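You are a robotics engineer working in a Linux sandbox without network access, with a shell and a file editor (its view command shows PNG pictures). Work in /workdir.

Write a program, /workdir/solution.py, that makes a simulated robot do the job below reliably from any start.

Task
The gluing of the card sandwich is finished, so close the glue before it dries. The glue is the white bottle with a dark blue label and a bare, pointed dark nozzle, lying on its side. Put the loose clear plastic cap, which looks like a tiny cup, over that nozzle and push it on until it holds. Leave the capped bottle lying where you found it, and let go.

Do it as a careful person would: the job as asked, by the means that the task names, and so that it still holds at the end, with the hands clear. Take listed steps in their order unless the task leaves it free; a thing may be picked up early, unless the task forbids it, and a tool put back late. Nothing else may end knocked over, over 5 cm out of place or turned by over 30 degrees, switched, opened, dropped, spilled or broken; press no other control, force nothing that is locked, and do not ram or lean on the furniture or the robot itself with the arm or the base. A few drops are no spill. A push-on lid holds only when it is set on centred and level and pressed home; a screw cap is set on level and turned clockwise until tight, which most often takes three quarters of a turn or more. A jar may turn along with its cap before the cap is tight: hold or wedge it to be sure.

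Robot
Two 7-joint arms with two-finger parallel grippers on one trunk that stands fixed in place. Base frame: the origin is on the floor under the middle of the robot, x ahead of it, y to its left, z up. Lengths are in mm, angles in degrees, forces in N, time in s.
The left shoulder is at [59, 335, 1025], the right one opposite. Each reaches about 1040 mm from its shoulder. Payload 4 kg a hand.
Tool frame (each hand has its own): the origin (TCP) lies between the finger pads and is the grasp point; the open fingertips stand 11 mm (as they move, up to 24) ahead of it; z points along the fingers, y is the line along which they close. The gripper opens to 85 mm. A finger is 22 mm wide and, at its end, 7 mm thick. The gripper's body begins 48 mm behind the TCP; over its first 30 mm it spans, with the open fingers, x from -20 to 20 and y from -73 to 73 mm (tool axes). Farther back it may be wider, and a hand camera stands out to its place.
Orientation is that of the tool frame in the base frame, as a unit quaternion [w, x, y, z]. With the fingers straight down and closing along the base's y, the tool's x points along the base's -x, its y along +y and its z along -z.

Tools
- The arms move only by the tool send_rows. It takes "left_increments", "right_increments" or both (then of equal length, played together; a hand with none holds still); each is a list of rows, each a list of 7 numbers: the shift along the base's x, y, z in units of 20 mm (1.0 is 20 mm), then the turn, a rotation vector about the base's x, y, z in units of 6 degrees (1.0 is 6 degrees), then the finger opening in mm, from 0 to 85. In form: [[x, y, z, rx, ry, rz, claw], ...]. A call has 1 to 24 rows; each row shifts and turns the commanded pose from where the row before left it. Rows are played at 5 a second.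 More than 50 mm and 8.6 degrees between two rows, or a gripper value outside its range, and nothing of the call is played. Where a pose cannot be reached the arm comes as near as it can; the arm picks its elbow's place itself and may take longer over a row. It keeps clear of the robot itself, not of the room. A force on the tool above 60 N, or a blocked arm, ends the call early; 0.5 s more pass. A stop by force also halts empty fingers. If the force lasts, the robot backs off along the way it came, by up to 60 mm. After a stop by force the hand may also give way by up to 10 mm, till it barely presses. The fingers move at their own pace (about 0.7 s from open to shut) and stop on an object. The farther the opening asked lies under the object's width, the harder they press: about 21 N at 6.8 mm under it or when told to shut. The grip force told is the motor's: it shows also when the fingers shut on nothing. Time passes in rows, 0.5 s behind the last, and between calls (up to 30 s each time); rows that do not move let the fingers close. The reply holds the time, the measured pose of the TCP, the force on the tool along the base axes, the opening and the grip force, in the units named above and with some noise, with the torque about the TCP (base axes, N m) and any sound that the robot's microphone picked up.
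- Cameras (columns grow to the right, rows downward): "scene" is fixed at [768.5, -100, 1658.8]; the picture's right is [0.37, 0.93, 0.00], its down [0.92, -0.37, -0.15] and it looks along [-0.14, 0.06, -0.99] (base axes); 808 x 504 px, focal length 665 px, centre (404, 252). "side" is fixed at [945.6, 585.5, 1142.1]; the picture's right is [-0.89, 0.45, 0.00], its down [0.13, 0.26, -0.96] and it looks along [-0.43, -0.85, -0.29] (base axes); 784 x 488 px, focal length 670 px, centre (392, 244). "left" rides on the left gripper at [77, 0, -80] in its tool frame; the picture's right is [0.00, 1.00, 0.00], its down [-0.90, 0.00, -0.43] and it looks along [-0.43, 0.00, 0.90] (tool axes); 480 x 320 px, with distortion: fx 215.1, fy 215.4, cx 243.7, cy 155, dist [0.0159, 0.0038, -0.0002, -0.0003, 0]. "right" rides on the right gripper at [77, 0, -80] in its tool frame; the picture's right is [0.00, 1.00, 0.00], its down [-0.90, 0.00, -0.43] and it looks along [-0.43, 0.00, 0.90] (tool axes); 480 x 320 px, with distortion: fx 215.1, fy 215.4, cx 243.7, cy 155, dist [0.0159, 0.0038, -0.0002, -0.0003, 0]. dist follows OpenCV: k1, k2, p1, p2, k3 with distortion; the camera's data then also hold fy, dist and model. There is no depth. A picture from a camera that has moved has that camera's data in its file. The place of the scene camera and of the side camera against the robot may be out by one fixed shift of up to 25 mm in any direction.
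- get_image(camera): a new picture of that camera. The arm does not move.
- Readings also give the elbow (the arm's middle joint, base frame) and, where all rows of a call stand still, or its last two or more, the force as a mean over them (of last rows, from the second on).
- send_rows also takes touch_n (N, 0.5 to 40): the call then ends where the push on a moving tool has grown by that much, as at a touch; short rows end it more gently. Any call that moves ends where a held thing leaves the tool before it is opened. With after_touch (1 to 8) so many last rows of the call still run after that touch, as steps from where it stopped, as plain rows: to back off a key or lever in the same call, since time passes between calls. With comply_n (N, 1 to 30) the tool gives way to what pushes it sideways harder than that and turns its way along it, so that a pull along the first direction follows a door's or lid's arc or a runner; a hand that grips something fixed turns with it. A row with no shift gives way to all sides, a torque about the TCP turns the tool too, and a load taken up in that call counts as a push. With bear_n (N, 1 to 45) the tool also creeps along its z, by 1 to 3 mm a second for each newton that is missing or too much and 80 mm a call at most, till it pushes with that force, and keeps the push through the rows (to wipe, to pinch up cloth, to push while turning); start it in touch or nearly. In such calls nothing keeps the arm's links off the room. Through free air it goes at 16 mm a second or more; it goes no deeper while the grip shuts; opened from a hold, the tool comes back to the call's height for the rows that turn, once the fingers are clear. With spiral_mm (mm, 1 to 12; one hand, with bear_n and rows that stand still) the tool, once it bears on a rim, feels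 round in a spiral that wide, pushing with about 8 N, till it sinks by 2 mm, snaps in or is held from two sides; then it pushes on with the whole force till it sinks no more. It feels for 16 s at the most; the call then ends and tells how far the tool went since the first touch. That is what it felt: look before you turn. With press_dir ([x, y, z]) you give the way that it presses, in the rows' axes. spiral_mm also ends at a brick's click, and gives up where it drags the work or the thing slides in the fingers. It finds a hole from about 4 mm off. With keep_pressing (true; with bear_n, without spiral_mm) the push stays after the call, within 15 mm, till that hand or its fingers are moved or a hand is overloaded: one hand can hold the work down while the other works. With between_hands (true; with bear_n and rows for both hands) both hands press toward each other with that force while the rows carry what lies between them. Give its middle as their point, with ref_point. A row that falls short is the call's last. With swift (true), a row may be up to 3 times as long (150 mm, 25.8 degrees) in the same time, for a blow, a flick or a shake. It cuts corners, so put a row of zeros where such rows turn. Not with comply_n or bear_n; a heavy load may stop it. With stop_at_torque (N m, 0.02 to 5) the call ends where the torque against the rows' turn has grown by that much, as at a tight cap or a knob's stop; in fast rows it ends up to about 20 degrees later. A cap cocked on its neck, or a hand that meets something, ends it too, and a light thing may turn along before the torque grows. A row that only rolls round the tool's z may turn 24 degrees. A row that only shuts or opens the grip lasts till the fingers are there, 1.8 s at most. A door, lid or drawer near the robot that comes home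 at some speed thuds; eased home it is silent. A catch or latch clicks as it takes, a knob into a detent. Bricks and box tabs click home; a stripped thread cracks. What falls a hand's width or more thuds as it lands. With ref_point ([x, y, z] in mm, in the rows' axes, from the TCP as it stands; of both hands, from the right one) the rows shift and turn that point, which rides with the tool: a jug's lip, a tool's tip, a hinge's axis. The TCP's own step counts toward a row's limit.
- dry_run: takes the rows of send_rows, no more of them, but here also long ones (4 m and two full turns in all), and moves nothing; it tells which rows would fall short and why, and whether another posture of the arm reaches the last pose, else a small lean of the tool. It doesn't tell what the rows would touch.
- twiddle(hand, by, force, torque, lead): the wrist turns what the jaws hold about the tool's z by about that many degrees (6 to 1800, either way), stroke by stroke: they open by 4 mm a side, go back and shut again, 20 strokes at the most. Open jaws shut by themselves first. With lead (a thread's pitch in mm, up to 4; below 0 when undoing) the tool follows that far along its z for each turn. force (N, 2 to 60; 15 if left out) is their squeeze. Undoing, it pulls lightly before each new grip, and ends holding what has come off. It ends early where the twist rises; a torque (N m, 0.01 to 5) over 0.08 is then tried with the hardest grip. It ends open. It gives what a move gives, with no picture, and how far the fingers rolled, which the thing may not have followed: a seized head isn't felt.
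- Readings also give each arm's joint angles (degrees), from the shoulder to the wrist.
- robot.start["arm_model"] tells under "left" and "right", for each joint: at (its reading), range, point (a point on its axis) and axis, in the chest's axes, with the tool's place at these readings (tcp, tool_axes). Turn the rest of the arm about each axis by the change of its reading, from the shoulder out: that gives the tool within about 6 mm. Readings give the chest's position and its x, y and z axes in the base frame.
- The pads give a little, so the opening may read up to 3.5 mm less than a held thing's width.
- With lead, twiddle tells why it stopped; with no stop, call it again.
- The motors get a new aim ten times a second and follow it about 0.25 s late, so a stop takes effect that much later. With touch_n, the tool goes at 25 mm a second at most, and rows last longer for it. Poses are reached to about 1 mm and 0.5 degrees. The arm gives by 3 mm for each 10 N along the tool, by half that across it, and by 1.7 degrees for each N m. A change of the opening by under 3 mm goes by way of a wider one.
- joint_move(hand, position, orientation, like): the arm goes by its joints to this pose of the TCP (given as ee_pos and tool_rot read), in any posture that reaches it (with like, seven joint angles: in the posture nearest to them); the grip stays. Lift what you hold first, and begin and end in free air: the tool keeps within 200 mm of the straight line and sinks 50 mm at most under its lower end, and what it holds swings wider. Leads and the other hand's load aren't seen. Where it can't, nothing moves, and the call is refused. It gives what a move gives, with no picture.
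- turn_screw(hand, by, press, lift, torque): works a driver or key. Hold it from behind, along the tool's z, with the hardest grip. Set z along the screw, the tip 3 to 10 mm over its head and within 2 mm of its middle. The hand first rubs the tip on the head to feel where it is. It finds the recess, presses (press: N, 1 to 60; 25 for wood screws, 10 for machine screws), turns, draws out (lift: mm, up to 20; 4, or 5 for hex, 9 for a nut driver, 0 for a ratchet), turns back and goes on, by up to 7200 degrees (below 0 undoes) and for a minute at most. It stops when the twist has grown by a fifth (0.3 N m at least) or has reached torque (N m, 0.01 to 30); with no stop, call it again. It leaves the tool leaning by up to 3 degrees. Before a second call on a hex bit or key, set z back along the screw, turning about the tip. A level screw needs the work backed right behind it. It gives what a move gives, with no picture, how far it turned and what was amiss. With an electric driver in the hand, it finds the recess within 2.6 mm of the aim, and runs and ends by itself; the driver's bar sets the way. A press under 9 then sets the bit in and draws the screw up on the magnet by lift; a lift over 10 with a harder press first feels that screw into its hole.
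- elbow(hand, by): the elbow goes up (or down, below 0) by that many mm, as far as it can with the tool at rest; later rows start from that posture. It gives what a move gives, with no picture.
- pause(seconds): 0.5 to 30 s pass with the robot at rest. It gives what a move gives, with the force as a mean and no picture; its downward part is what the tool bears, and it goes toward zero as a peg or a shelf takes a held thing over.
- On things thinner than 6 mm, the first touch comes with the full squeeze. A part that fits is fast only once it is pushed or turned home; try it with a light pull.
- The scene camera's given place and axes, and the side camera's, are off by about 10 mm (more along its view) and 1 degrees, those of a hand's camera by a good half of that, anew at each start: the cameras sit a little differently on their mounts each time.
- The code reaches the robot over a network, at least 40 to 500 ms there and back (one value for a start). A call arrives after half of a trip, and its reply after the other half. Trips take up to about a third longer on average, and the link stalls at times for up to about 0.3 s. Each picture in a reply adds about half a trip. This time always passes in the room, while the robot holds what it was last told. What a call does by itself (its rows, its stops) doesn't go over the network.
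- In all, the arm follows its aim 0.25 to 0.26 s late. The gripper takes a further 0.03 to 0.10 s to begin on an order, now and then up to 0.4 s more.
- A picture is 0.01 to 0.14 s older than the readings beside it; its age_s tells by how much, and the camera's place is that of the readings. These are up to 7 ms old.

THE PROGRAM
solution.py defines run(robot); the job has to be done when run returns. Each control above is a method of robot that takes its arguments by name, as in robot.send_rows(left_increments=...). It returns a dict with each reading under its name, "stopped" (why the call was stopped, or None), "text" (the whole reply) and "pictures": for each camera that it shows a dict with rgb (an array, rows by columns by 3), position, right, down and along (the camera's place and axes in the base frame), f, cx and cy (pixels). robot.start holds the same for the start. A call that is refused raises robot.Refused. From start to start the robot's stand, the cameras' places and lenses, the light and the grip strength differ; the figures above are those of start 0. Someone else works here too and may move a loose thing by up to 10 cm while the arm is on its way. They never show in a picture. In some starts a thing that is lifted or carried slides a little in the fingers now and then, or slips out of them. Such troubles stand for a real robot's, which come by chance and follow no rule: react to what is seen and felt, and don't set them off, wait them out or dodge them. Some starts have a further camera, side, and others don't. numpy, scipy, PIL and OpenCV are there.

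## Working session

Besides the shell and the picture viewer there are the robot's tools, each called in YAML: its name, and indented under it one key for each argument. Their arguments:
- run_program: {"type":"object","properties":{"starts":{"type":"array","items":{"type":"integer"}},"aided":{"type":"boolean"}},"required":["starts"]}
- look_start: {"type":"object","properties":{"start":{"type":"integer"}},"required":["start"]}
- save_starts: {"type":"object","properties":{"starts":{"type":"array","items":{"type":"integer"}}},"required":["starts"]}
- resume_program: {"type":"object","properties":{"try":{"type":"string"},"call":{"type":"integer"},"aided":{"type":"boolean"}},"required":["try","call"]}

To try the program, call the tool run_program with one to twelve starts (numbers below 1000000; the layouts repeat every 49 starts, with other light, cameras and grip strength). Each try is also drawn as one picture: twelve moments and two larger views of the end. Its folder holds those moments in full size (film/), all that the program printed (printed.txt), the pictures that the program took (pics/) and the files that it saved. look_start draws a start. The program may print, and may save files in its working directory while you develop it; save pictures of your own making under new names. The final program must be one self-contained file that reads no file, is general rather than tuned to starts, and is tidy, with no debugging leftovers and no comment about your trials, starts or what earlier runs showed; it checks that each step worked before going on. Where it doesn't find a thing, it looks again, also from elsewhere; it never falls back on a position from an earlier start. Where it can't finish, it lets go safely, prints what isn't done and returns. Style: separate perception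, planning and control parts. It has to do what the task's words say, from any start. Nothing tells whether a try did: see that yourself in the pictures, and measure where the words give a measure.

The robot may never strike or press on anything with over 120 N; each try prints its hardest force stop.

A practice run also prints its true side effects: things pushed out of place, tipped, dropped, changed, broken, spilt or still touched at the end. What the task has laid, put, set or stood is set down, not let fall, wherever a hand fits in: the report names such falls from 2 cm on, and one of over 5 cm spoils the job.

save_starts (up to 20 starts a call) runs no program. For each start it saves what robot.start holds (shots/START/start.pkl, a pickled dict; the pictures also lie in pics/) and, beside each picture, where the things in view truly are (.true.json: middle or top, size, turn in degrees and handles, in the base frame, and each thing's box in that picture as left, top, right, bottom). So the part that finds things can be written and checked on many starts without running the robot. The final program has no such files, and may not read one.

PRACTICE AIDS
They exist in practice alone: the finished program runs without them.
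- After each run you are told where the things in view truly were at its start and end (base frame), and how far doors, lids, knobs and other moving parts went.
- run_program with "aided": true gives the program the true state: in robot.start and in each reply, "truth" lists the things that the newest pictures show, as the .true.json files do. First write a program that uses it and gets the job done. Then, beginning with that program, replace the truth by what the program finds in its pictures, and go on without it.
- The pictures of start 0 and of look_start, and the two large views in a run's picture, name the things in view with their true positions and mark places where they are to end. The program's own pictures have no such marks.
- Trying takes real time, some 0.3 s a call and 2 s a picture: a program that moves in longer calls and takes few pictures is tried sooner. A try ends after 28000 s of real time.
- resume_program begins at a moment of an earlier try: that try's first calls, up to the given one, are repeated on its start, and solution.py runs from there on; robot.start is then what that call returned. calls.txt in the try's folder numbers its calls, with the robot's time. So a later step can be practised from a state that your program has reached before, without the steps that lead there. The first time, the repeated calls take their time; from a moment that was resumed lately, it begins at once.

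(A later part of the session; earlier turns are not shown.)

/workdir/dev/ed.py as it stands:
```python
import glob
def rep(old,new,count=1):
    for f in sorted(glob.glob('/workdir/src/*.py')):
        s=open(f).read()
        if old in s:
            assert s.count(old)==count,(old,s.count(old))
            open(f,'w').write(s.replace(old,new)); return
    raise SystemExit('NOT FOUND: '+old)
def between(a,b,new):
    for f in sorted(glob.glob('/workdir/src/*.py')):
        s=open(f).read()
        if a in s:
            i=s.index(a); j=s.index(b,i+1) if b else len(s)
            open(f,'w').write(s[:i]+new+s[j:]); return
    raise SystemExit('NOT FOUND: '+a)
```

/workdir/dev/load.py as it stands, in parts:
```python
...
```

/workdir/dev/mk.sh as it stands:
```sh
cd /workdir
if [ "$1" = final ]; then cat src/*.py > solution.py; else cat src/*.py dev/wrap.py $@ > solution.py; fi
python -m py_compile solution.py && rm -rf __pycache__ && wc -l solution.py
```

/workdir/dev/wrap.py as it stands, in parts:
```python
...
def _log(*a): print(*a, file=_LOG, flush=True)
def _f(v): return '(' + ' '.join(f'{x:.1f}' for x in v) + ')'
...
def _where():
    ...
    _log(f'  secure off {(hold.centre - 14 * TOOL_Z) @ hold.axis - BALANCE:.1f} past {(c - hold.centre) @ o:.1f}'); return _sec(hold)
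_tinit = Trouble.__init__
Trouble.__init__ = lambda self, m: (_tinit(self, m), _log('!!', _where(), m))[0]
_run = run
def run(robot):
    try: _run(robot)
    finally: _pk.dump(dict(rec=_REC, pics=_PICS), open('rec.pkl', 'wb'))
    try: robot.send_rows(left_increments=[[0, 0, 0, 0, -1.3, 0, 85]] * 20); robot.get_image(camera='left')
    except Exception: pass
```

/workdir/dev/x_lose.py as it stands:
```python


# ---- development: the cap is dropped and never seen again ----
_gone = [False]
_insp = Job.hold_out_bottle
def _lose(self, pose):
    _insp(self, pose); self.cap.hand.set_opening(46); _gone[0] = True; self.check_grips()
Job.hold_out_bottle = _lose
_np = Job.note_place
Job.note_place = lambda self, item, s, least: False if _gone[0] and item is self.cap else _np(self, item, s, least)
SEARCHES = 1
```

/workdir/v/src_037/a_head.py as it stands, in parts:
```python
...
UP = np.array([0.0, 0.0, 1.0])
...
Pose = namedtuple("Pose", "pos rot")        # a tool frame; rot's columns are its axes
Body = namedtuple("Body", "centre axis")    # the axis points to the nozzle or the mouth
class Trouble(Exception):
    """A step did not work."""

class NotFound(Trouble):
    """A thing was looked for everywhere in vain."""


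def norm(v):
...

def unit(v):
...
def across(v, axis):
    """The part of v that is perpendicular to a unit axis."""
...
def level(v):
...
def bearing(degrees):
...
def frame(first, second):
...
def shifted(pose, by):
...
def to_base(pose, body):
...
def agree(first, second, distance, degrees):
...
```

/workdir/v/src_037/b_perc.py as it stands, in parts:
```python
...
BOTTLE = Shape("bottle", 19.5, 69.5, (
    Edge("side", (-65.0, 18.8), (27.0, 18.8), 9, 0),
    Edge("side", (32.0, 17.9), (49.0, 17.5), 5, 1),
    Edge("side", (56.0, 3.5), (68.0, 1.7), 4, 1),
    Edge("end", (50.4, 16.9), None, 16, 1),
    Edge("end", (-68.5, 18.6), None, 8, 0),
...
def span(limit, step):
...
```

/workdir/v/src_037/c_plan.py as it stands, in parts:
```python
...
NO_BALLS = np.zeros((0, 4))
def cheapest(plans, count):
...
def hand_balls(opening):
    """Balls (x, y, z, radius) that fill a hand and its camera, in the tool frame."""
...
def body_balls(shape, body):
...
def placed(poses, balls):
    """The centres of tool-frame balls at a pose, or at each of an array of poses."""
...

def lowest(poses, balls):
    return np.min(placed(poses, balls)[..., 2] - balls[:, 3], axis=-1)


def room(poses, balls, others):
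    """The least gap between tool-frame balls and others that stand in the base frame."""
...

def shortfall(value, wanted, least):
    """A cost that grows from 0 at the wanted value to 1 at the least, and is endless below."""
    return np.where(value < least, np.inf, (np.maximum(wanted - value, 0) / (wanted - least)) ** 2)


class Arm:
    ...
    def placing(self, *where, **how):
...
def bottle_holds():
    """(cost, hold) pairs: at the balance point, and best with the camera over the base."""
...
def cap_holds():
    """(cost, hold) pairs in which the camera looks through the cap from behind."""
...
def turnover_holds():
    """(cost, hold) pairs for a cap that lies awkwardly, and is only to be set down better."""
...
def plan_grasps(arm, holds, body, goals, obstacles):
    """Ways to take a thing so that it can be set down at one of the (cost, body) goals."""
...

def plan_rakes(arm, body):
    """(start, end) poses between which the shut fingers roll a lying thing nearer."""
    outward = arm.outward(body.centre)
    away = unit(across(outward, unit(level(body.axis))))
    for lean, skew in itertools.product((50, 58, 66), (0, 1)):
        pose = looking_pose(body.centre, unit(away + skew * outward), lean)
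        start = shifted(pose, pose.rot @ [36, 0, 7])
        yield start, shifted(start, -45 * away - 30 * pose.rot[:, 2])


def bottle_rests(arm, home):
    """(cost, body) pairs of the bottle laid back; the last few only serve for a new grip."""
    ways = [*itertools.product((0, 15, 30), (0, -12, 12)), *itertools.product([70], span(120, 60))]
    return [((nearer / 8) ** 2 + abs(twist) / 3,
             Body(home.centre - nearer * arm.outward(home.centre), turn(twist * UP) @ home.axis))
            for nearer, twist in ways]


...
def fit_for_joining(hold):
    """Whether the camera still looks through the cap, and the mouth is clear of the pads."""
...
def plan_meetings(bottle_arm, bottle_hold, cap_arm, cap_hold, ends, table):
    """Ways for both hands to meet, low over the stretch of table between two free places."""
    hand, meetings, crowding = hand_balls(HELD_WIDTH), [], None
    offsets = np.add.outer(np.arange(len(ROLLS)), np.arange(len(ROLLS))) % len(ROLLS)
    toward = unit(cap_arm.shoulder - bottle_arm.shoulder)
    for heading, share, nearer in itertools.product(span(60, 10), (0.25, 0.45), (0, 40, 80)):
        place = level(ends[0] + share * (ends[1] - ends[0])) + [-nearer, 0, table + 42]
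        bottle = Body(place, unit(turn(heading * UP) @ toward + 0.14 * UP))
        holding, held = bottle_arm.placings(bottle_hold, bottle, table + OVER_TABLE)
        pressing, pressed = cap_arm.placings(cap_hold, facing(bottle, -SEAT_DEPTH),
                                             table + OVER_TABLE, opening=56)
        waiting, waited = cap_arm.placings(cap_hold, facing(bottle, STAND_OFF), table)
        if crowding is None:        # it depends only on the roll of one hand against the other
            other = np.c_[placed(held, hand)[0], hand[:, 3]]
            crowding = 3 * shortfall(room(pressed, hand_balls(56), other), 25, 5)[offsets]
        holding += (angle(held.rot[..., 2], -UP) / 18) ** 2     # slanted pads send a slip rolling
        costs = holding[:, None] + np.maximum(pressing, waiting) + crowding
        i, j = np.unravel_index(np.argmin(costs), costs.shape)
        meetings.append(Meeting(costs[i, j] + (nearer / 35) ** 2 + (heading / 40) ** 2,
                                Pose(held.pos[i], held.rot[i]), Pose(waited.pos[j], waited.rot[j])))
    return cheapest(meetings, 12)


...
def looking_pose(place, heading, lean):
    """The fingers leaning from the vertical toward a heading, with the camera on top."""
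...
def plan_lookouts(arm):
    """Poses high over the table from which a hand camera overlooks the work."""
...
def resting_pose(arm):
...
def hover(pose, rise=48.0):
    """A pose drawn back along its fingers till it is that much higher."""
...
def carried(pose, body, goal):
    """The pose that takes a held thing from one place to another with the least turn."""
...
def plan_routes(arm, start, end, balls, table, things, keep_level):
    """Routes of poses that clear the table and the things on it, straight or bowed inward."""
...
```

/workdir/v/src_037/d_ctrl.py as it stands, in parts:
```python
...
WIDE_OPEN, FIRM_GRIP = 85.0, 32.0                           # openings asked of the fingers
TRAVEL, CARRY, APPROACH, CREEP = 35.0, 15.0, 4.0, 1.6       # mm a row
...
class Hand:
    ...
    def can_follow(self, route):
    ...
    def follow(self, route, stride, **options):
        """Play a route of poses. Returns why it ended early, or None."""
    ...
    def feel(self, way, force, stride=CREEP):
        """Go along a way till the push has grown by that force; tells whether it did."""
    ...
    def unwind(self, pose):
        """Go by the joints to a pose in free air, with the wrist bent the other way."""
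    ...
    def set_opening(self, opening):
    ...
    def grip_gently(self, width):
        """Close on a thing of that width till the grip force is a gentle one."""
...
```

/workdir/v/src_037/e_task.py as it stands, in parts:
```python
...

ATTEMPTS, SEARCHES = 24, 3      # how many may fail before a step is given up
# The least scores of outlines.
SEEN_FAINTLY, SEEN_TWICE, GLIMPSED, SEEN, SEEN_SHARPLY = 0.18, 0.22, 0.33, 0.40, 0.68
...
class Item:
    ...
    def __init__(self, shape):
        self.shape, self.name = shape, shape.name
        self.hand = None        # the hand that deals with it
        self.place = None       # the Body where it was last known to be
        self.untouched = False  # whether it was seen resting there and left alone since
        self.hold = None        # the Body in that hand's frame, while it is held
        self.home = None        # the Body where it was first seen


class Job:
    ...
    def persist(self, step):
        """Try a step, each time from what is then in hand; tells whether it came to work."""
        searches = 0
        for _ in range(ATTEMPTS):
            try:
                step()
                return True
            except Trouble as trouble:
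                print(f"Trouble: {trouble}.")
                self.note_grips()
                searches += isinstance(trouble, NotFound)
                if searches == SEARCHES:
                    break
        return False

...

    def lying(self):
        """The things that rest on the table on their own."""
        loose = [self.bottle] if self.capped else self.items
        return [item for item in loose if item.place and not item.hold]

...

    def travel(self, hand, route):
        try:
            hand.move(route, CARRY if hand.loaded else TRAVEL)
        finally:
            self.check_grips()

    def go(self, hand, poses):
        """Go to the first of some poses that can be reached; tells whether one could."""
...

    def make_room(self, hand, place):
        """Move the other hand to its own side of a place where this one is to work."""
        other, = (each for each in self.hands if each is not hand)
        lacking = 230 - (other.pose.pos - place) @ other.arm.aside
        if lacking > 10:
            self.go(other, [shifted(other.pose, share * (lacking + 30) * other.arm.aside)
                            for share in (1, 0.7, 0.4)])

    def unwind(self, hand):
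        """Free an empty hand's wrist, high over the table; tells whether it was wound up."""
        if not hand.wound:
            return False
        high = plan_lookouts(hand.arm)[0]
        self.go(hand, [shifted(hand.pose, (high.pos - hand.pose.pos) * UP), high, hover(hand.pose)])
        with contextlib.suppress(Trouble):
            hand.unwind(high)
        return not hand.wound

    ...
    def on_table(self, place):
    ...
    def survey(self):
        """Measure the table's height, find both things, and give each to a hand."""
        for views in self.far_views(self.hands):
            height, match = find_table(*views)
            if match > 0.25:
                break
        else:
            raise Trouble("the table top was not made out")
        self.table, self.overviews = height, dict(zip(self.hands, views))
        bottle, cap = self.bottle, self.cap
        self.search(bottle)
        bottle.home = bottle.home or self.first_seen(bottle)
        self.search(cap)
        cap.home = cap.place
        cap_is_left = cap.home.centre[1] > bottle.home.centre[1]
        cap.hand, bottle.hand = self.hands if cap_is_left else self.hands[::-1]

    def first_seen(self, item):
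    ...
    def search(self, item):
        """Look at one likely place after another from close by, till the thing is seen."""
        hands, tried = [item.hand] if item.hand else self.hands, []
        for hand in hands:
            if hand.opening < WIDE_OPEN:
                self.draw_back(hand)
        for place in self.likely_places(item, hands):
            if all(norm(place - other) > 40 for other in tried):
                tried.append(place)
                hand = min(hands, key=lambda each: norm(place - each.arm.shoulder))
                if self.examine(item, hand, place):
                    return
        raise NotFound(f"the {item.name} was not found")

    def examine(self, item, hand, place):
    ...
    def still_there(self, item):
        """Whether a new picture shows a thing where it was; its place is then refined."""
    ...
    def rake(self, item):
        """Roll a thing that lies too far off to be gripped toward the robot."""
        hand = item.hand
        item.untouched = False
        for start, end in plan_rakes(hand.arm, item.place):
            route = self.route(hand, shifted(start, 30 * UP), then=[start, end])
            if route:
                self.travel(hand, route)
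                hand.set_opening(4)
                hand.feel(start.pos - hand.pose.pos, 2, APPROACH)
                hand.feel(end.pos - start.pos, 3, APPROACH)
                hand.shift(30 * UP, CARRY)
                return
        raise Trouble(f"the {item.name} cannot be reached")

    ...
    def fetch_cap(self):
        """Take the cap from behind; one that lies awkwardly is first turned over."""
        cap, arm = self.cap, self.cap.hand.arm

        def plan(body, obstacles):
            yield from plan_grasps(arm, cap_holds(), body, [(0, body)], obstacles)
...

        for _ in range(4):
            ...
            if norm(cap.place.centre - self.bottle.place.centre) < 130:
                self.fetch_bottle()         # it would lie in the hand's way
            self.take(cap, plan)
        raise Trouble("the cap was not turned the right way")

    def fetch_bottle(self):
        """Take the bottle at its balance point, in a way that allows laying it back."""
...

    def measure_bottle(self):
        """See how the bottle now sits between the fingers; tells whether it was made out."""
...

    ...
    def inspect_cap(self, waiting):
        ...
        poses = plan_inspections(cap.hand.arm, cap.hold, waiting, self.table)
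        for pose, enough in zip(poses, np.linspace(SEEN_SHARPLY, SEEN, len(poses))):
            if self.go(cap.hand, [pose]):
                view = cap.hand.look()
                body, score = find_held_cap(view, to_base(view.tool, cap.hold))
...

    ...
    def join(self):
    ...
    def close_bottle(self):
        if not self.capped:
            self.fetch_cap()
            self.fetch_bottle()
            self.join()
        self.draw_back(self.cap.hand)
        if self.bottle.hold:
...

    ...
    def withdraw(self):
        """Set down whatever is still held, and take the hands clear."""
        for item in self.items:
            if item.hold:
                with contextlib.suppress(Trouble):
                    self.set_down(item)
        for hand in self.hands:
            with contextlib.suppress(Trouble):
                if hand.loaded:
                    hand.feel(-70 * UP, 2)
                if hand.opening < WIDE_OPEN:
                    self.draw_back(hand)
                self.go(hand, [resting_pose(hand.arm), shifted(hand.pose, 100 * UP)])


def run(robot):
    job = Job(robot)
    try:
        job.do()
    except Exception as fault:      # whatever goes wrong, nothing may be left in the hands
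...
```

View /workdir/runs/037_start37/film.png

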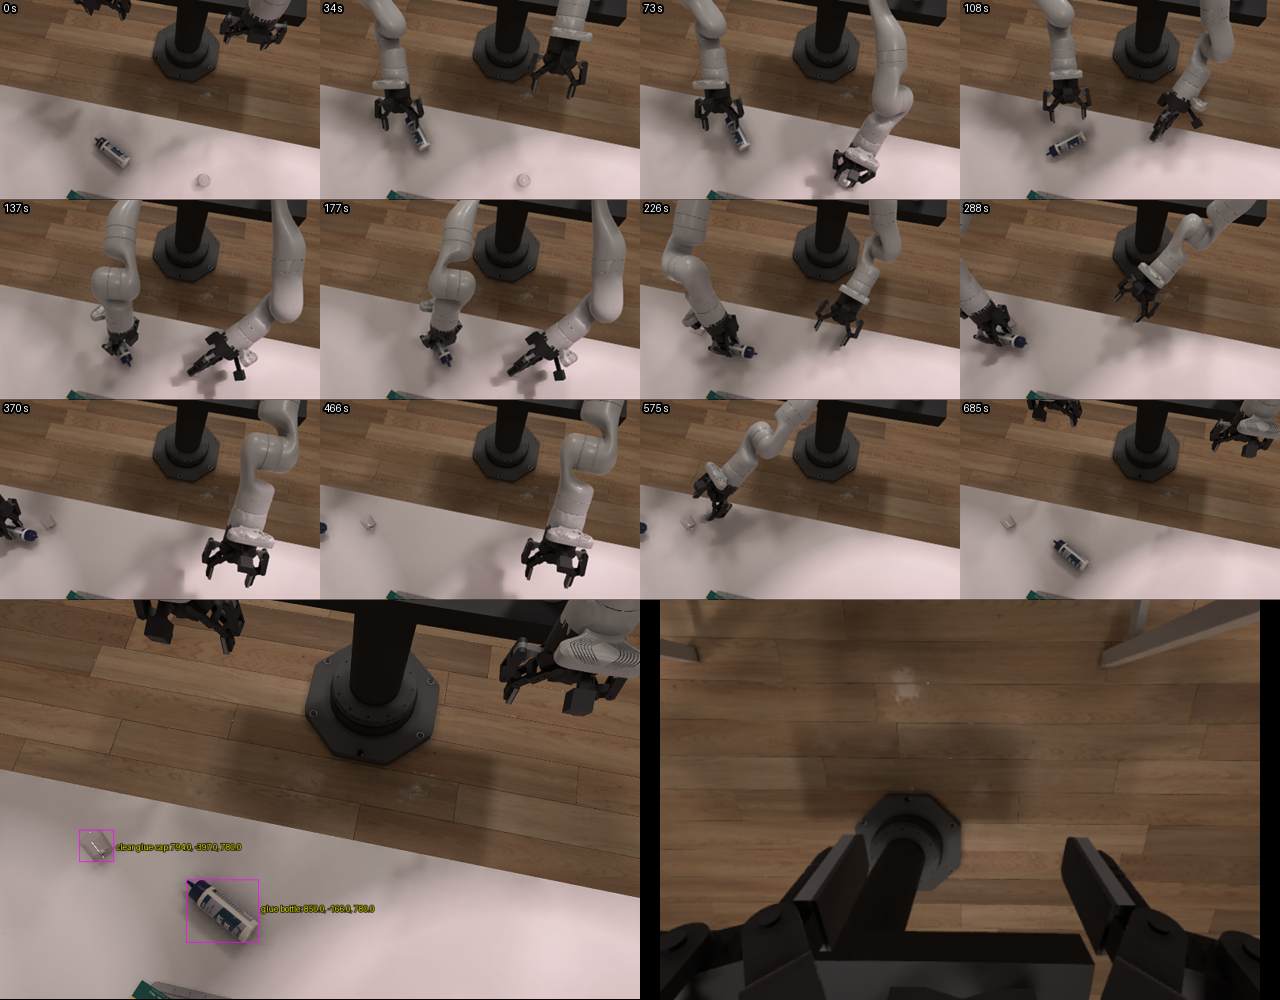

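```bash
cd /workdir && head -c 600 runs/037_start37/calls.txt; echo; grep -v dry_run runs/037_start37/calls.txt | cut -c1-70 | awk '{printf "%s | ", $0} END {print ""}' | cut -c1-6000
```

```text
1 0.1 s dry_run
2 0.2 s dry_run
3 5.7 s send_rows
4 8.9 s send_rows
5 9.0 s dry_run
6 14.4 s send_rows
7 17.9 s send_rows
8 18.1 s get_image
9 18.6 s get_image
10 28.0 s dry_run
11 30.6 s send_rows
12 30.7 s get_image
13 32.5 s dry_run
14 34.2 s send_rows
15 34.3 s get_image
16 56.3 s dry_run
17 58.7 s send_rows
18 58.8 s get_image
19 61.4 s dry_run
20 63.3 s send_rows
21 63.4 s get_image
22 66.7 s send_rows
23 70.7 s send_rows
24 72.8 s send_rows
25 73.5 s dry_run
26 76.0 s send_rows
27 76.1 s get_image
28 79.3 s send_rows
29 83.0 s send_rows
30 84.4 s send_rows
31 85.5 s pause
32 85.8 s dry_
3 5.7 s send_rows | 4 8.9 s send_rows | 6 14.4 s send_rows | 7 17.9 s send_rows | 8 18.1 s get_image | 9 18.6 s get_image | 11 30.6 s send_rows | 12 30.7 s get_image | 14 34.2 s send_rows | 15 34.3 s get_image | 17 58.7 s send_rows | 18 58.8 s get_image | 20 63.3 s send_rows | 21 63.4 s get_image | 22 66.7 s send_rows | 23 70.7 s send_rows | 24 72.8 s send_rows | 26 76.0 s send_rows | 27 76.1 s get_image | 28 79.3 s send_rows | 29 83.0 s send_rows | 30 84.4 s send_rows | 31 85.5 s pause | 42 90.9 s send_rows | 43 91.0 s get_image | 52 96.9 s send_rows | 53 98.3 s send_rows | 54 100.2 s send_rows | 55 101.8 s send_rows | 57 107.6 s send_rows | 58 109.0 s send_rows | 59 109.1 s get_image | 61 116.7 s send_rows | 62 117.5 s send_rows | 63 117.6 s get_image | 64 120.1 s send_rows | 65 123.8 s send_rows | 66 125.4 s send_rows | 67 126.5 s pause | 73 129.7 s send_rows | 74 129.8 s get_image | 78 135.8 s send_rows | 79 137.3 s send_rows | 80 139.1 s send_rows | 81 140.7 s send_rows | 84 146.4 s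 send_rows | 85 150.2 s send_rows | 86 150.3 s get_image | 88 157.4 s send_rows | 89 159.4 s send_rows | 90 159.5 s get_image | 91 161.9 s send_rows | 92 165.5 s send_rows | 93 167.1 s send_rows | 94 168.2 s pause | 95 169.5 s send_rows | 96 170.6 s pause | 97 171.8 s send_rows | 98 172.9 s pause | 99 174.2 s send_rows | 100 175.3 s pause | 101 176.5 s send_rows | 102 177.6 s pause | 103 178.8 s send_rows | 104 180.0 s pause | 105 181.2 s send_rows | 106 182.3 s pause | 111 184.0 s send_rows | 112 184.1 s get_image | 114 187.2 s send_rows | 115 187.4 s get_image | 118 193.9 s send_rows | 119 198.9 s send_rows | 120 200.4 s send_rows | 121 202.8 s send_rows | 122 204.4 s send_rows | 124 207.6 s send_rows | 127 213.2 s send_rows | 128 216.5 s send_rows | 129 216.6 s get_image | 131 220.8 s send_rows | 132 220.9 s get_image | 134 224.2 s send_rows | 135 224.3 s get_image | 137 227.8 s send_rows | 138 227.9 s get_image | 140 235.1 s send_rows | 141 235.3 s get_image | 143 245.7 s send_rows | 144 245.8 s get_image | 146 250.1 s send_rows | 147 250.2 s get_image | 149 257.1 s send_rows | 150 257.2 s get_image | 152 261.5 s send_rows | 153 261.6 s get_image | 155 273.2 s send_rows | 157 276.2 s send_rows | 158 276.3 s get_image | 160 280.0 s send_rows | 161 280.2 s get_image | 163 283.8 s send_rows | 164 283.9 s get_image | 166 287.7 s send_rows | 167 287.8 s get_image | 169 296.8 s send_rows | 171 299.4 s send_rows | 172 299.5 s get_image | 174 303.2 s send_rows | 175 303.3 s get_image | 177 306.8 s send_rows | 178 306.9 s get_image | 180 310.1 s send_rows | 181 310.2 s get_image | 183 319.9 s send_rows | 184 320.0 s get_image | 186 327.6 s send_rows | 187 327.8 s get_image | 189 334.9 s send_rows | 190 335.1 s get_image | 191 339.7 s get_image | 200 374.4 s send_rows | 202 377.0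 s send_rows | 203 377.1 s get_image | 205 380.4 s send_rows | 206 380.5 s get_image | 208 383.7 s send_rows | 209 383.9 s get_image | 211 387.2 s send_rows | 212 387.4 s get_image | 214 394.0 s send_rows | 215 394.1 s get_image | 217 402.2 s send_rows | 218 402.3 s get_image | 220 405.7 s send_rows | 221 405.8 s get_image | 223 409.3 s send_rows | 224 409.5 s get_image | 226 413.2 s send_rows | 227 413.3 s get_image | 229 421.5 s send_rows | 230 421.6 s get_image | 232 428.5 s send_rows | 233 428.6 s get_image | 235 435.0 s send_rows | 236 435.1 s get_image | 237 439.8 s get_image | 254 472.4 s send_rows | 255 472.6 s get_image | 257 475.9 s send_rows | 258 476.1 s get_image | 302 484.4 s send_rows | 303 484.5 s get_image | 347 492.5 s send_rows | 348 492.6 s get_image | 392 500.6 s send_rows | 393 500.8 s get_image | 437 509.0 s send_rows | 438 509.1 s get_image | 482 517.1 s send_rows | 483 517.2 s get_image | 527 524.7 s send_rows | 528 524.8 s get_image | 572 532.8 s send_rows | 573 533.0 s get_image | 617 540.8 s send_rows | 618 540.9 s get_image | 662 549.0 s send_rows | 663 549.1 s get_image | 707 557.1 s send_rows | 708 557.2 s get_image | 752 565.0 s send_rows | 753 565.1 s get_image | 797 572.6 s send_rows | 798 572.7 s get_image | 842 581.0 s send_rows | 843 581.1 s get_image | 887 589.5 s send_rows | 888 589.6 s get_image | 932 597.4 s send_rows | 933 597.5 s get_image | 977 605.5 s send_rows | 978 605.6 s get_image | 980 609.6 s send_rows | 981 609.7 s get_image | 1025 618.4 s send_rows | 1026 618.5 s get_image | 1070 626.7 s send_rows | 1071 626.8 s get_image | 1115 634.7 s send_rows | 1116 634.8 s get_image | 1151 645.8 s send_rows | 1152 651.2 s send_rows | 1153 653.6 s send_rows | 1154 654.6 s send_rows | 1155 656.1 s send_rows | 1156 658.6 s send_rows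 | 1157 660.3 s send_rows | 1159 663.6 s send_rows | 1161 665.4 s send_rows | 1163 667.4 s send_rows | 1165 669.8 s send_rows | 1167 672.8 s send_rows | 1168 672.9 s get_image | 1170 676.2 s send_rows | 1171 676.3 s get_image | 1173 680.7 s send_rows | 1175 684.6 s send_rows | 
```

```bash
cd /workdir && cat dev/pics.py; ls runs/037_start37/pics | grep png | tr '\n' ' ' | cut -c1-900
```

```text
from load import *
ims=[];lab=[]
for a in sys.argv[1:]:
    if 'start' in a: R,P=rec(a); run=a; continue
    ims.append(bgr(P[int(a)])); lab.append(run[4:]+' #'+a)
cv2.imwrite('/workdir/v/m.png',montage(ims,3 if len(ims)!=4 else 2,1,lab))
000_left.png 000_right.png 000_scene.png 000_side.png 010_left.png 011_right.png 015_right.png 019_right.png 023_left.png 027_left.png 035_right.png 054_left.png 072_right.png 077_right.png 089_left.png 1019_left.png 1022_left.png 104_right.png 1067_left.png 109_right.png 1112_left.png 1157_left.png 1211_right.png 1214_right.png 133_left.png 137_right.png 153_left.png 156_left.png 159_left.png 163_left.png 166_left.png 170_left.png 173_left.png 177_left.png 180_left.png 186_left.png 189_left.png 192_left.png 196_left.png 201_left.png 205_left.png 208_left.png 211_left.png 215_left.png 218_left.png 221_left.png 222_scene.png 235_left.png 238_left.png 241_left.png 244_left.png 248_left.png 251_left.png 254_left.png 257_left.png 261_left.png 264_left.png 267_left.png 271_left.png 272_scene.png 291_left.png 294_left.png 339_left.png 385_left.png 430_left.png 475_left.png 521_left.png 566_lef
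```

```bash
cd /workdir && cat > dev/mont.py <<'EOF'
import sys,glob,cv2,numpy as np
run=sys.argv[1]; ims=[]
for n in sys.argv[2:]:
    f=glob.glob(f'/workdir/runs/{run}/pics/{int(n):03d}_*.png')[0]
    im=cv2.resize(cv2.imread(f),(480,320)); cv2.putText(im,f.split('/')[-1][:-4],(5,18),0,0.6,(0,255,255),2); ims.append(im)
while len(ims)%3: ims.append(ims[0]*0)
cv2.imwrite('/workdir/v/m.png',np.vstack([np.hstack(ims[i:i+3]) for i in range(0,len(ims),3)]))
EOF
python dev/mont.py 037_start37 109 133 137 153 156 159 166 177 186
```

```text
(no output)
```

View /workdir/v/m.png

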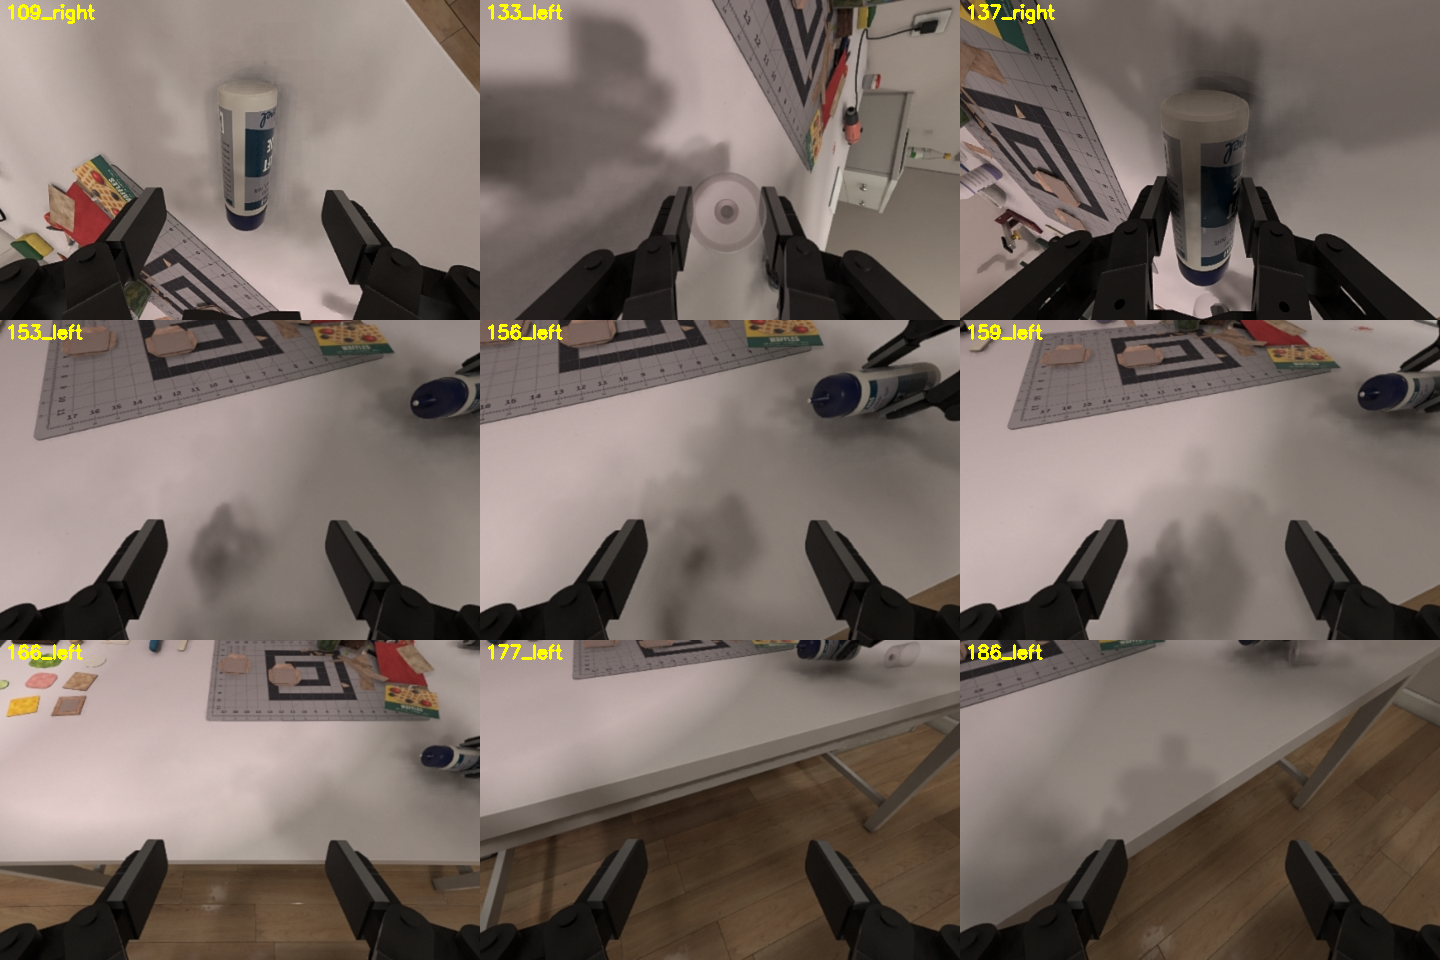

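```bash
cd /workdir && cat > /tmp/e5.py <<'EOF'
from ed import *
rep('''class NotFound(Trouble):
    """A thing was looked for everywhere in vain."""
''','''class Stuck(Trouble):
    """A step did not work though all its ways were tried."""
''')
rep('''ATTEMPTS, SEARCHES = 24, 3      # how many may fail before a step is given up
''','''ATTEMPTS, DEAD_ENDS = 24, 5     # how many of either before a step is given up
''')
rep('''        self.hand = None        # the hand that deals with it
''','''        self.owner = None       # the hand that holds it when the two are joined
        self.hand = None        # the one that deals with it now; the other, if it has strayed
''')
rep('''        searches = 0
''','''        dead_ends = 0
''')
rep('''                searches += isinstance(trouble, NotFound)
                if searches == SEARCHES:
''','''                dead_ends += isinstance(trouble, Stuck)
                if dead_ends == DEAD_ENDS:
''')
between('''    def lying(self):''','''    def travel(self''','''    def other(self, hand):
        return next(each for each in self.hands if each is not hand)

    def load(self, hand):
        return [item for item in self.items if item.hold and item.hand is hand]

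    def lying(self, but=None):
        """The things that rest on the table on their own."""
        loose = [self.bottle] if self.capped else self.items
        return [item for item in loose if item.place and not item.hold and item is not but]

    def balls(self, hand):
        """The room that a hand and its load take up."""
        return np.vstack([hand_balls(hand.opening)]
                         + [body_balls(item.shape, item.hold) for item in self.load(hand)])

    def route(self, hand, pose, then=()):
        """A route to a pose that the arm can follow, and go on from as given; or None."""
        balls, other = self.balls(hand), self.other(hand)
        in_the_way = standing(other.pose, self.balls(other))
        routes = plan_routes(hand.arm, hand.pose, pose, balls, self.table,
                             [item.place.centre for item in self.lying()],
                             keep_level=self.bottle in self.load(hand))
        return next((route for route in routes if passes(route, balls, in_the_way)
                     and hand.can_follow([*route, *then])), None)

''')
between('''    def make_room(self, hand, place):''','''        if lacking > 10''','''    def make_room(self, hand, place, width=230):
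        """Move the other hand to its own side of a place where this one is to work."""
        other = self.other(hand)
        lacking = width - (other.pose.pos - place) @ other.arm.aside
''')
rep('''        high = plan_lookouts(hand.arm)[0]
''','''        high = plan_lookouts(hand.arm)[0]
        self.make_room(hand, high.pos)
''')
rep('''def lowest(poses, balls):''','''def standing(pose, balls):
    """Tool-frame balls as they stand in the base frame."""
    return np.c_[placed(pose, balls), balls[:, 3]]


def lowest(poses, balls):''')
rep('''def shortfall(value''','''def passes(route, balls, others):
    """Whether balls keep off some others along a route, or at least come no nearer."""
    gaps = [room(pose, balls, others) for pose in route]
    return min(gaps) > min(gaps[0] - 5, 0)


def shortfall(value''')
rep('''            other = np.c_[placed(held, hand)[0], hand[:, 3]]
''','''            other = standing(Pose(held.pos[0], held.rot[0]), hand)
''')
rep('''        cap.hand, bottle.hand = self.hands if cap_is_left else self.hands[::-1]
''','''        for item, hand in zip(self.items, self.hands if cap_is_left else self.hands[::-1]):
            item.owner = item.hand = hand
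''')
rep('''        for hand in hands:
            if hand.opening < WIDE_OPEN:
                self.draw_back(hand)
        for place in self.likely''','''        for hand in hands:
            self.empty(hand)
        for place in self.likely''')
rep('''        raise NotFound(f"the {item.name} was not found")
''','''        self.pass_on(item)
        raise Stuck(f"the {item.name} was not found")

    def pass_on(self, item):
        """Leave a thing that one hand cannot find or reach to the other."""
        item.hand = item.hand and self.other(item.hand)
''')
between('''def plan_rakes(arm, body):''','''def bottle_rests''','''def plan_rakes(arm, body):
    """(start, end) poses between which shut fingers roll a thing on their own side nearer."""
    if body.centre @ arm.aside < -120:
        return
    outward = arm.outward(body.centre)
    away = unit(across(outward, unit(level(body.axis))))
    for lean, skew in itertools.product((50, 58, 66), (0, 1)):
        pose = looking_pose(body.centre, unit(away + skew * outward), lean)
        start = shifted(pose, pose.rot @ [36, 0, 7])
        yield start, shifted(start, -45 * away - 30 * pose.rot[:, 2])


''')
between('''        raise Trouble(f"the {item.name} cannot be reached")''','''    def measure_bottle''','''        self.pass_on(item)
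        raise Stuck(f"the {hand.side} hand cannot reach the {item.name}")

    def rests(self, item):
        """(cost, body) pairs of a thing set down: at its home, or midway for the other hand."""
        spots = [item.home.centre, (self.cap.home.centre + self.bottle.home.centre) / 2]
        spot = min(spots if item.hand is item.owner else spots[::-1], key=lambda at: any(
            norm(at - each.place.centre) < 100 for each in self.lying(but=item)))
        plan = bottle_rests if item is self.bottle else cap_rests
        return plan(item.hand.arm, Body(self.on_table(spot), item.home.axis))

    def grasps(self, item):
        """Ways to take a thing that allow setting it down; for the cap, best from behind."""
        arm, obstacles = item.hand.arm, np.vstack(
            [NO_BALLS] + [body_balls(each.shape, each.place) for each in self.lying(but=item)])
        if item is self.cap and item.hand is item.owner:
            yield from plan_grasps(arm, cap_holds(), item.place, [(0, item.place)], obstacles)
        holds = bottle_holds() if item is self.bottle else turnover_holds()
        yield from plan_grasps(arm, holds, item.place, self.rests(item), obstacles)

    def hover_over(self, item):
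        """Go to where the best possible grasp begins; returns that grasp, or None."""
        self.make_room(item.hand, item.place.centre)
        for grasp in self.grasps(item):
            route = self.route(item.hand, hover(grasp.pose), then=[grasp.pose])
            if route:
                self.travel(item.hand, route)
                return grasp
        return None

    def reach_over(self, item):
        """Hover over a thing once two looks agree on its place; returns the grasp to make."""
        steady = False
        for _ in range(8):
            expected = item.place
            grasp = self.hover_over(item)
            if grasp and (steady or self.still_there(item)):
                return grasp._replace(pose=carried(grasp.pose, expected, item.place))
            if not grasp and not self.unwind(item.hand):
                self.rake(item)
            self.search(item)
            steady = agree(expected, item.place, 5, 8)
        self.pass_on(item)
        raise Stuck(f"the {item.name} did not come to lie still within reach")

    def take(self, item):
        """Grip a thing where it rests."""
        hand, bottle = item.hand, self.bottle
        self.empty(hand)
        if not item.untouched:
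            self.search(item)
        if hand not in (bottle.hand, bottle.owner) and agree(item.place, bottle.place, 130, 181):
            self.fetch(bottle)      # it would lie in this hand's way
        grasp = self.reach_over(item)
        item.untouched = False
        hand.set_opening(grasp.opening)
        hand.follow([hover(grasp.pose, 35), grasp.pose], APPROACH, touch_n=4)
        if norm(hand.pose.pos - grasp.pose.pos) > 5:
            raise Trouble(f"the fingers met something on their way to the {item.name}")
        if item is bottle and not self.capped:
            hand.grip_gently(2 * BOTTLE.radius)
        else:
            hand.set_opening(FIRM_GRIP)
        if not hand.loaded:
            raise Trouble(f"the fingers missed the {item.name}")
        item.hold = grasp.hold

    def draw_back(self, hand):
        """Open the fingers, at first only as far as the table allows, and draw them back."""
        hand.set_opening(max(hand.opening, 50))
        hand.follow([hover(hand.pose, 60)], CARRY)
        hand.set_opening(WIDE_OPEN)

    def set_down(self, item):
        """Lower a held thing onto the table, in its place if that can be reached, and let go."""
        hand, goals = item.hand, self.rests(item)
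        placings = [(extra, *hand.arm.placing(item.hold, goal, self.table - 3))
                    for extra, goal in goals]
        ranked = cheapest([(extra + cost, pose) for extra, cost, pose in placings], len(goals))
        self.make_room(hand, goals[0][1].centre)
        self.go(hand, [shifted(pose, 12 * UP) for _, pose in ranked])
        height = lowest(hand.pose, self.balls(hand)) - self.table
        if not hand.feel(-(max(height, 0) + 20) * UP, 2):
            raise Trouble(f"no table was felt under the {item.name}")
        hand.follow([shifted(hand.pose, UP)], APPROACH)
        item.place, item.hold, item.hand = to_base(hand.pose, item.hold), None, item.owner
        self.draw_back(hand)

    def empty(self, hand):
        for item in self.load(hand):
            self.set_down(item)
        if hand.opening < WIDE_OPEN:
            self.draw_back(hand)

    def fetch(self, item):
        """Get a thing into its own hand; one that lies awkwardly is first set down better."""
        for _ in range(4):
            if not item.hold:
                self.take(item)
            if item.hand is item.owner and (item is self.bottle or fit_for_joining(item.hold)):
                return
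            self.set_down(item)
        raise Stuck(f"the {item.name} was not turned the right way")

''')
rep('''        if hand not in (bottle.hand, bottle.owner) and agree(item.place, bottle.place, 130, 181):
''','''        if (hand not in (bottle.hand, bottle.owner)
                and norm(item.place.centre - bottle.place.centre) < 130):
''')
rep('''            self.fetch_cap()
            self.fetch_bottle()
            self.join()
''','''            for item in (self.cap, self.bottle, self.cap):      # its hand may have had to help
                self.fetch(item)
            self.join()
''')
rep('''            self.fetch_bottle()
        raise Trouble("the bottle did not stay in its place")''','''            self.fetch(bottle)
        raise Stuck("the bottle did not stay in its place")''')
rep('''        for pose, enough in zip(poses, np.linspace(SEEN_SHARPLY, SEEN, len(poses))):
''','''        for pose, enough in zip(poses, np.linspace(SEEN_SHARPLY, SEEN, len(poses))):
            self.make_room(cap.hand, pose.pos, 160)
''')
between('''        for item in self.items:
            if item.hold:
                with contextlib''','''def run(robot)''','''        for hand in self.hands:
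            with contextlib.suppress(Trouble):
                self.empty(hand)
        for hand in sorted(self.hands, key=lambda each: each.pose.pos @ each.arm.aside):
            with contextlib.suppress(Trouble):
                if hand.loaded:
                    hand.feel(-70 * UP, 2)
                if hand.opening < WIDE_OPEN:
                    self.draw_back(hand)
                self.go(hand, [resting_pose(hand.arm), shifted(hand.pose, 100 * UP)])


''')
EOF
PYTHONPATH=dev python /tmp/e5.py && sed -i 's/SEARCHES = 1/DEAD_ENDS = 2/' dev/x_lose.py && python - <<'EOF'
s=open('/workdir/dev/wrap.py').read()
s=s.replace("_tinit = Trouble.__init__","""_pas = passes
def passes(route, balls, others):
    g = [room(p, balls, others) for p in route]; ok = _pas(route, balls, others)
    if min(g) < 20: _log(f'  {_where()} gap {g[0]:.0f} {min(g):.0f} {g[-1]:.0f}', '' if ok else 'BLOCKED')
    return ok
_tinit = Trouble.__init__""",1)
open('/workdir/dev/wrap.py','w').write(s)
open('/workdir/dev/x_stray.py','w').write('''

# ---- development: a thing is first put far over on the other side ----
_close = Job.close_bottle; _strayed = []
def _stray(self):
    if not _strayed:
        _strayed.append(1)
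        rng = np.random.default_rng(int(_time.time() * 1000) % 2 ** 32)
        item = self.cap if rng.random() < 0.65 else self.bottle
        was, helper = item.place, self.other(item.hand)
        mid = (self.cap.home.centre + self.bottle.home.centre) / 2
        far = self.on_table(np.array([self.bottle.home.centre[0] + rng.uniform(-60, 60), 0, 0]) + rng.uniform(330, 480) * helper.arm.aside)
        h = rng.uniform(0, 360); rests = Job.rests
        _log('!! STRAY', item.name, _f(far))
        try:
            self.fetch(item)
            Job.rests = lambda s, it: [(0, Body(s.on_table(mid), item.home.axis))]
            self.set_down(item)
            item.hand = helper
            Job.rests = lambda s, it: [(abs(d) / 30, Body(far, bearing(h + d))) for d in span(180, 30.0)]
            self.take(item); self.set_down(item)
            item.place = Body(self.on_table(mid), was.axis)
            self.go(helper, [resting_pose(helper.arm)])
        finally:
            Job.rests = rests
        _log('!! STRAYED')
        self.fetch(self.bottle if item is self.cap else self.cap)
    _close(self)
Job.close_bottle = _stray
''')
EOF
sh dev/mk.sh dev/x_stray.py; awk 'length>100' src/*.py
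```

```text
1658 solution.py
```

run_program:
  starts: [0,1,2,3,4,5]
  aided: true

```text
start 0: the program ran to its end; ended at 680 s after 316 calls; force stops 0; side effects: none; picture: runs/038_start0/film.png
truly, at the start (base frame, mm): glue bottle middle [791.0, -213.0, 779.0], turned 155.0 degrees; clear glue cap middle [820.0, 100.0, 779.0], turned -90.0 degrees
truly, at the end (base frame, mm): glue bottle middle [792.0, -211.0, 780.0], turned 155.0 degrees; clear glue cap middle [771.0, -260.0, 781.0], turned -22.0 degrees
truly, parts that move: inner tile bottom flap turns from 180 (shut) to 0 (open) degrees: 12.1 at the start, 12.1 to 12.1 on the way, 12.1 at the end; inner tile right flap turns from 180 (shut) to 0 (open) degrees: 28.1 at the start, 28.1 to 28.1 on the way, 28.1 at the end; outer tile bottom flap turns from 180 (shut) to 0 (open) degrees: 10.1 at the start, 10.1 to 10.1 on the way, 10.1 at the end; inner tile left flap turns from 180 (shut) to 0 (open) degrees: 16.1 at the start, 16.1 to 16.1 on the way, 16.1 at the end; outer tile right flap turns from 180 (shut) to 0 (open) degrees: 14.1 at the start, 14.1 to 14.1 on the way, 14.1 at the end; outer tile left flap turns from 180 (shut) to 0 (open) degrees: 9.1 at the start, 9.1 to 9.1 on the way, 9.1 at the end; inner tile top flap turns from 180 (shut) to 0 (open) degrees: 34.1 at the start, 34.1 to 34.1 on the way, 34.1 at the end; outer tile top flap turns from 180 (shut) to 0 (open) degrees: 30.1 at the start, 30.1 to 30.1 on the way, 30.1 at the end
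Trouble: the cap was not found.
Trouble: the cap is not between the fingers.
Trouble: the cap is not between the fingers.
Done: the glue is closed and lies where it was found.

start 1: the program ran to its end; ended at 770 s after 355 calls; force stops 0; side effects: none; picture: runs/038_start1/film.png
truly, at the start (base frame, mm): glue bottle middle [741.0, -213.0, 779.0], turned 155.0 degrees; clear glue cap middle [770.0, 100.0, 779.0], turned -90.0 degrees
truly, at the end (base frame, mm): glue bottle middle [739.0, -212.0, 780.0], turned -21.0 degrees; clear glue cap middle [717.0, -260.0, 781.0], turned 156.0 degrees
truly, parts that move: inner tile bottom flap turns from 180 (shut) to 0 (open) degrees: 12.1 at the start, 12.1 to 12.1 on the way, 12.1 at the end; inner tile right flap turns from 180 (shut) to 0 (open) degrees: 28.1 at the start, 28.1 to 28.1 on the way, 28.1 at the end; outer tile bottom flap turns from 180 (shut) to 0 (open) degrees: 10.1 at the start, 10.1 to 10.1 on the way, 10.1 at the end; inner tile left flap turns from 180 (shut) to 0 (open) degrees: 16.1 at the start, 16.1 to 16.1 on the way, 16.1 at the end; outer tile right flap turns from 180 (shut) to 0 (open) degrees: 14.1 at the start, 14.1 to 14.1 on the way, 14.1 at the end; outer tile left flap turns from 180 (shut) to 0 (open) degrees: 9.1 at the start, 9.1 to 9.1 on the way, 9.1 at the end; inner tile top flap turns from 180 (shut) to 0 (open) degrees: 34.1 at the start, 34.1 to 34.1 on the way, 34.1 at the end; outer tile top flap turns from 180 (shut) to 0 (open) degrees: 30.1 at the start, 30.1 to 30.1 on the way, 30.1 at the end
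Trouble: the bottle was not found.
Done: the glue is closed and lies where it was found.

start 2: the program ran to its end; ended at 543 s after 328 calls; force stops 0; side effects: none; picture: runs/038_start2/film.png
truly, at the start (base frame, mm): glue bottle middle [791.0, -113.0, 779.0], turned 155.0 degrees; clear glue cap middle [820.0, 200.0, 779.0], turned -90.0 degrees
truly, at the end (base frame, mm): glue bottle middle [791.0, -114.0, 780.0], turned 155.0 degrees; clear glue cap middle [768.0, -162.0, 781.0], turned 153.0 degrees
truly, parts that move: inner tile bottom flap turns from 180 (shut) to 0 (open) degrees: 12.1 at the start, 12.1 to 12.1 on the way, 12.1 at the end; inner tile right flap turns from 180 (shut) to 0 (open) degrees: 28.1 at the start, 28.1 to 28.1 on the way, 28.1 at the end; outer tile bottom flap turns from 180 (shut) to 0 (open) degrees: 10.1 at the start, 10.1 to 10.1 on the way, 10.1 at the end; inner tile left flap turns from 180 (shut) to 0 (open) degrees: 16.1 at the start, 16.1 to 16.1 on the way, 16.1 at the end; outer tile right flap turns from 180 (shut) to 0 (open) degrees: 14.1 at the start, 14.1 to 14.1 on the way, 14.1 at the end; inner tile top flap turns from 180 (shut) to 0 (open) degrees: 34.1 at the start, 34.1 to 34.1 on the way, 34.1 at the end; outer tile left flap turns from 180 (shut) to 0 (open) degrees: 9.1 at the start, 9.1 to 9.1 on the way, 9.1 at the end; outer tile top flap turns from 180 (shut) to 0 (open) degrees: 30.1 at the start, 30.1 to 30.1 on the way, 30.1 at the end
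Trouble: the right hand fell short.
Trouble: the left hand cannot reach the cap.
Trouble: the cap has slid between the fingers.
Done: the glue is closed and lies where it was found.

start 3: the program ran to its end; ended at 425 s after 239 calls; force stops 0; side effects: none; picture: runs/038_start3/film.png
truly, at the start (base frame, mm): glue bottle middle [841.0, -163.0, 779.0], turned 155.0 degrees; clear glue cap middle [870.0, 150.0, 779.0], turned -90.0 degrees
truly, at the end (base frame, mm): glue bottle middle [843.0, -163.0, 780.0], turned 155.0 degrees; clear glue cap middle [821.0, -211.0, 781.0], turned 155.0 degrees
truly, parts that move: inner tile bottom flap turns from 180 (shut) to 0 (open) degrees: 12.1 at the start, 12.1 to 12.1 on the way, 12.1 at the end; inner tile right flap turns from 180 (shut) to 0 (open) degrees: 28.1 at the start, 28.1 to 28.1 on the way, 28.1 at the end; outer tile bottom flap turns from 180 (shut) to 0 (open) degrees: 10.1 at the start, 10.1 to 10.1 on the way, 10.1 at the end; inner tile left flap turns from 180 (shut) to 0 (open) degrees: 16.1 at the start, 16.1 to 16.1 on the way, 16.1 at the end; outer tile right flap turns from 180 (shut) to 0 (open) degrees: 14.1 at the start, 14.1 to 14.1 on the way, 14.1 at the end; outer tile left flap turns from 180 (shut) to 0 (open) degrees: 9.1 at the start, 9.1 to 9.1 on the way, 9.1 at the end; inner tile top flap turns from 180 (shut) to 0 (open) degrees: 34.1 at the start, 34.1 to 34.1 on the way, 34.1 at the end; outer tile top flap turns from 180 (shut) to 0 (open) degrees: 30.1 at the start, 30.1 to 30.1 on the way, 30.1 at the end
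Trouble: the right hand cannot reach the bottle.
Done: the glue is closed and lies where it was found.

start 4: the program ran to its end; ended at 493 s after 279 calls; force stops 0; side effects: none; picture: runs/038_start4/film.png
truly, at the start (base frame, mm): glue bottle middle [741.0, -163.0, 779.0], turned 155.0 degrees; clear glue cap middle [770.0, 150.0, 779.0], turned -90.0 degrees
truly, at the end (base frame, mm): glue bottle middle [738.0, -164.0, 780.0], turned 154.0 degrees; clear glue cap middle [715.0, -212.0, 781.0], turned 154.0 degrees
truly, parts that move: inner tile bottom flap turns from 180 (shut) to 0 (open) degrees: 12.1 at the start, 12.1 to 12.1 on the way, 12.1 at the end; inner tile right flap turns from 180 (shut) to 0 (open) degrees: 28.1 at the start, 28.1 to 28.1 on the way, 28.1 at the end; outer tile bottom flap turns from 180 (shut) to 0 (open) degrees: 10.1 at the start, 10.1 to 10.1 on the way, 10.1 at the end; inner tile left flap turns from 180 (shut) to 0 (open) degrees: 16.1 at the start, 16.1 to 16.1 on the way, 16.1 at the end; outer tile right flap turns from 180 (shut) to 0 (open) degrees: 14.1 at the start, 14.1 to 14.1 on the way, 14.1 at the end; outer tile left flap turns from 180 (shut) to 0 (open) degrees: 9.1 at the start, 9.1 to 9.1 on the way, 9.1 at the end; inner tile top flap turns from 180 (shut) to 0 (open) degrees: 34.1 at the start, 34.1 to 34.1 on the way, 34.1 at the end; outer tile top flap turns from 180 (shut) to 0 (open) degrees: 30.1 at the start, 30.1 to 30.1 on the way, 30.1 at the end
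Trouble: the left hand cannot reach the cap.
Done: the glue is closed and lies where it was found.

start 5: the program ran to its end; ended at 430 s after 232 calls; force stops 0; side effects: none; picture: runs/038_start5/film.png
truly, at the start (base frame, mm): glue bottle middle [791.0, -163.0, 779.0], turned 155.0 degrees; clear glue cap middle [820.0, 150.0, 779.0], turned -90.0 degrees
truly, at the end (base frame, mm): glue bottle middle [793.0, -162.0, 780.0], turned -26.0 degrees; clear glue cap middle [772.0, -211.0, 781.0], turned 156.0 degrees
truly, parts that move: inner tile bottom flap turns from 180 (shut) to 0 (open) degrees: 12.1 at the start, 12.1 to 12.1 on the way, 12.1 at the end; inner tile right flap turns from 180 (shut) to 0 (open) degrees: 28.1 at the start, 28.1 to 28.1 on the way, 28.1 at the end; outer tile bottom flap turns from 180 (shut) to 0 (open) degrees: 10.1 at the start, 10.1 to 10.1 on the way, 10.1 at the end; inner tile left flap turns from 180 (shut) to 0 (open) degrees: 16.1 at the start, 16.1 to 16.1 on the way, 16.1 at the end; outer tile right flap turns from 180 (shut) to 0 (open) degrees: 14.1 at the start, 14.1 to 14.1 on the way, 14.1 at the end; outer tile left flap turns from 180 (shut) to 0 (open) degrees: 9.1 at the start, 9.1 to 9.1 on the way, 9.1 at the end; inner tile top flap turns from 180 (shut) to 0 (open) degrees: 34.1 at the start, 34.1 to 34.1 on the way, 34.1 at the end; outer tile top flap turns from 180 (shut) to 0 (open) degrees: 30.1 at the start, 30.1 to 30.1 on the way, 30.1 at the end
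Trouble: the right hand cannot reach the bottle.
Done: the glue is closed and lies where it was found.
```

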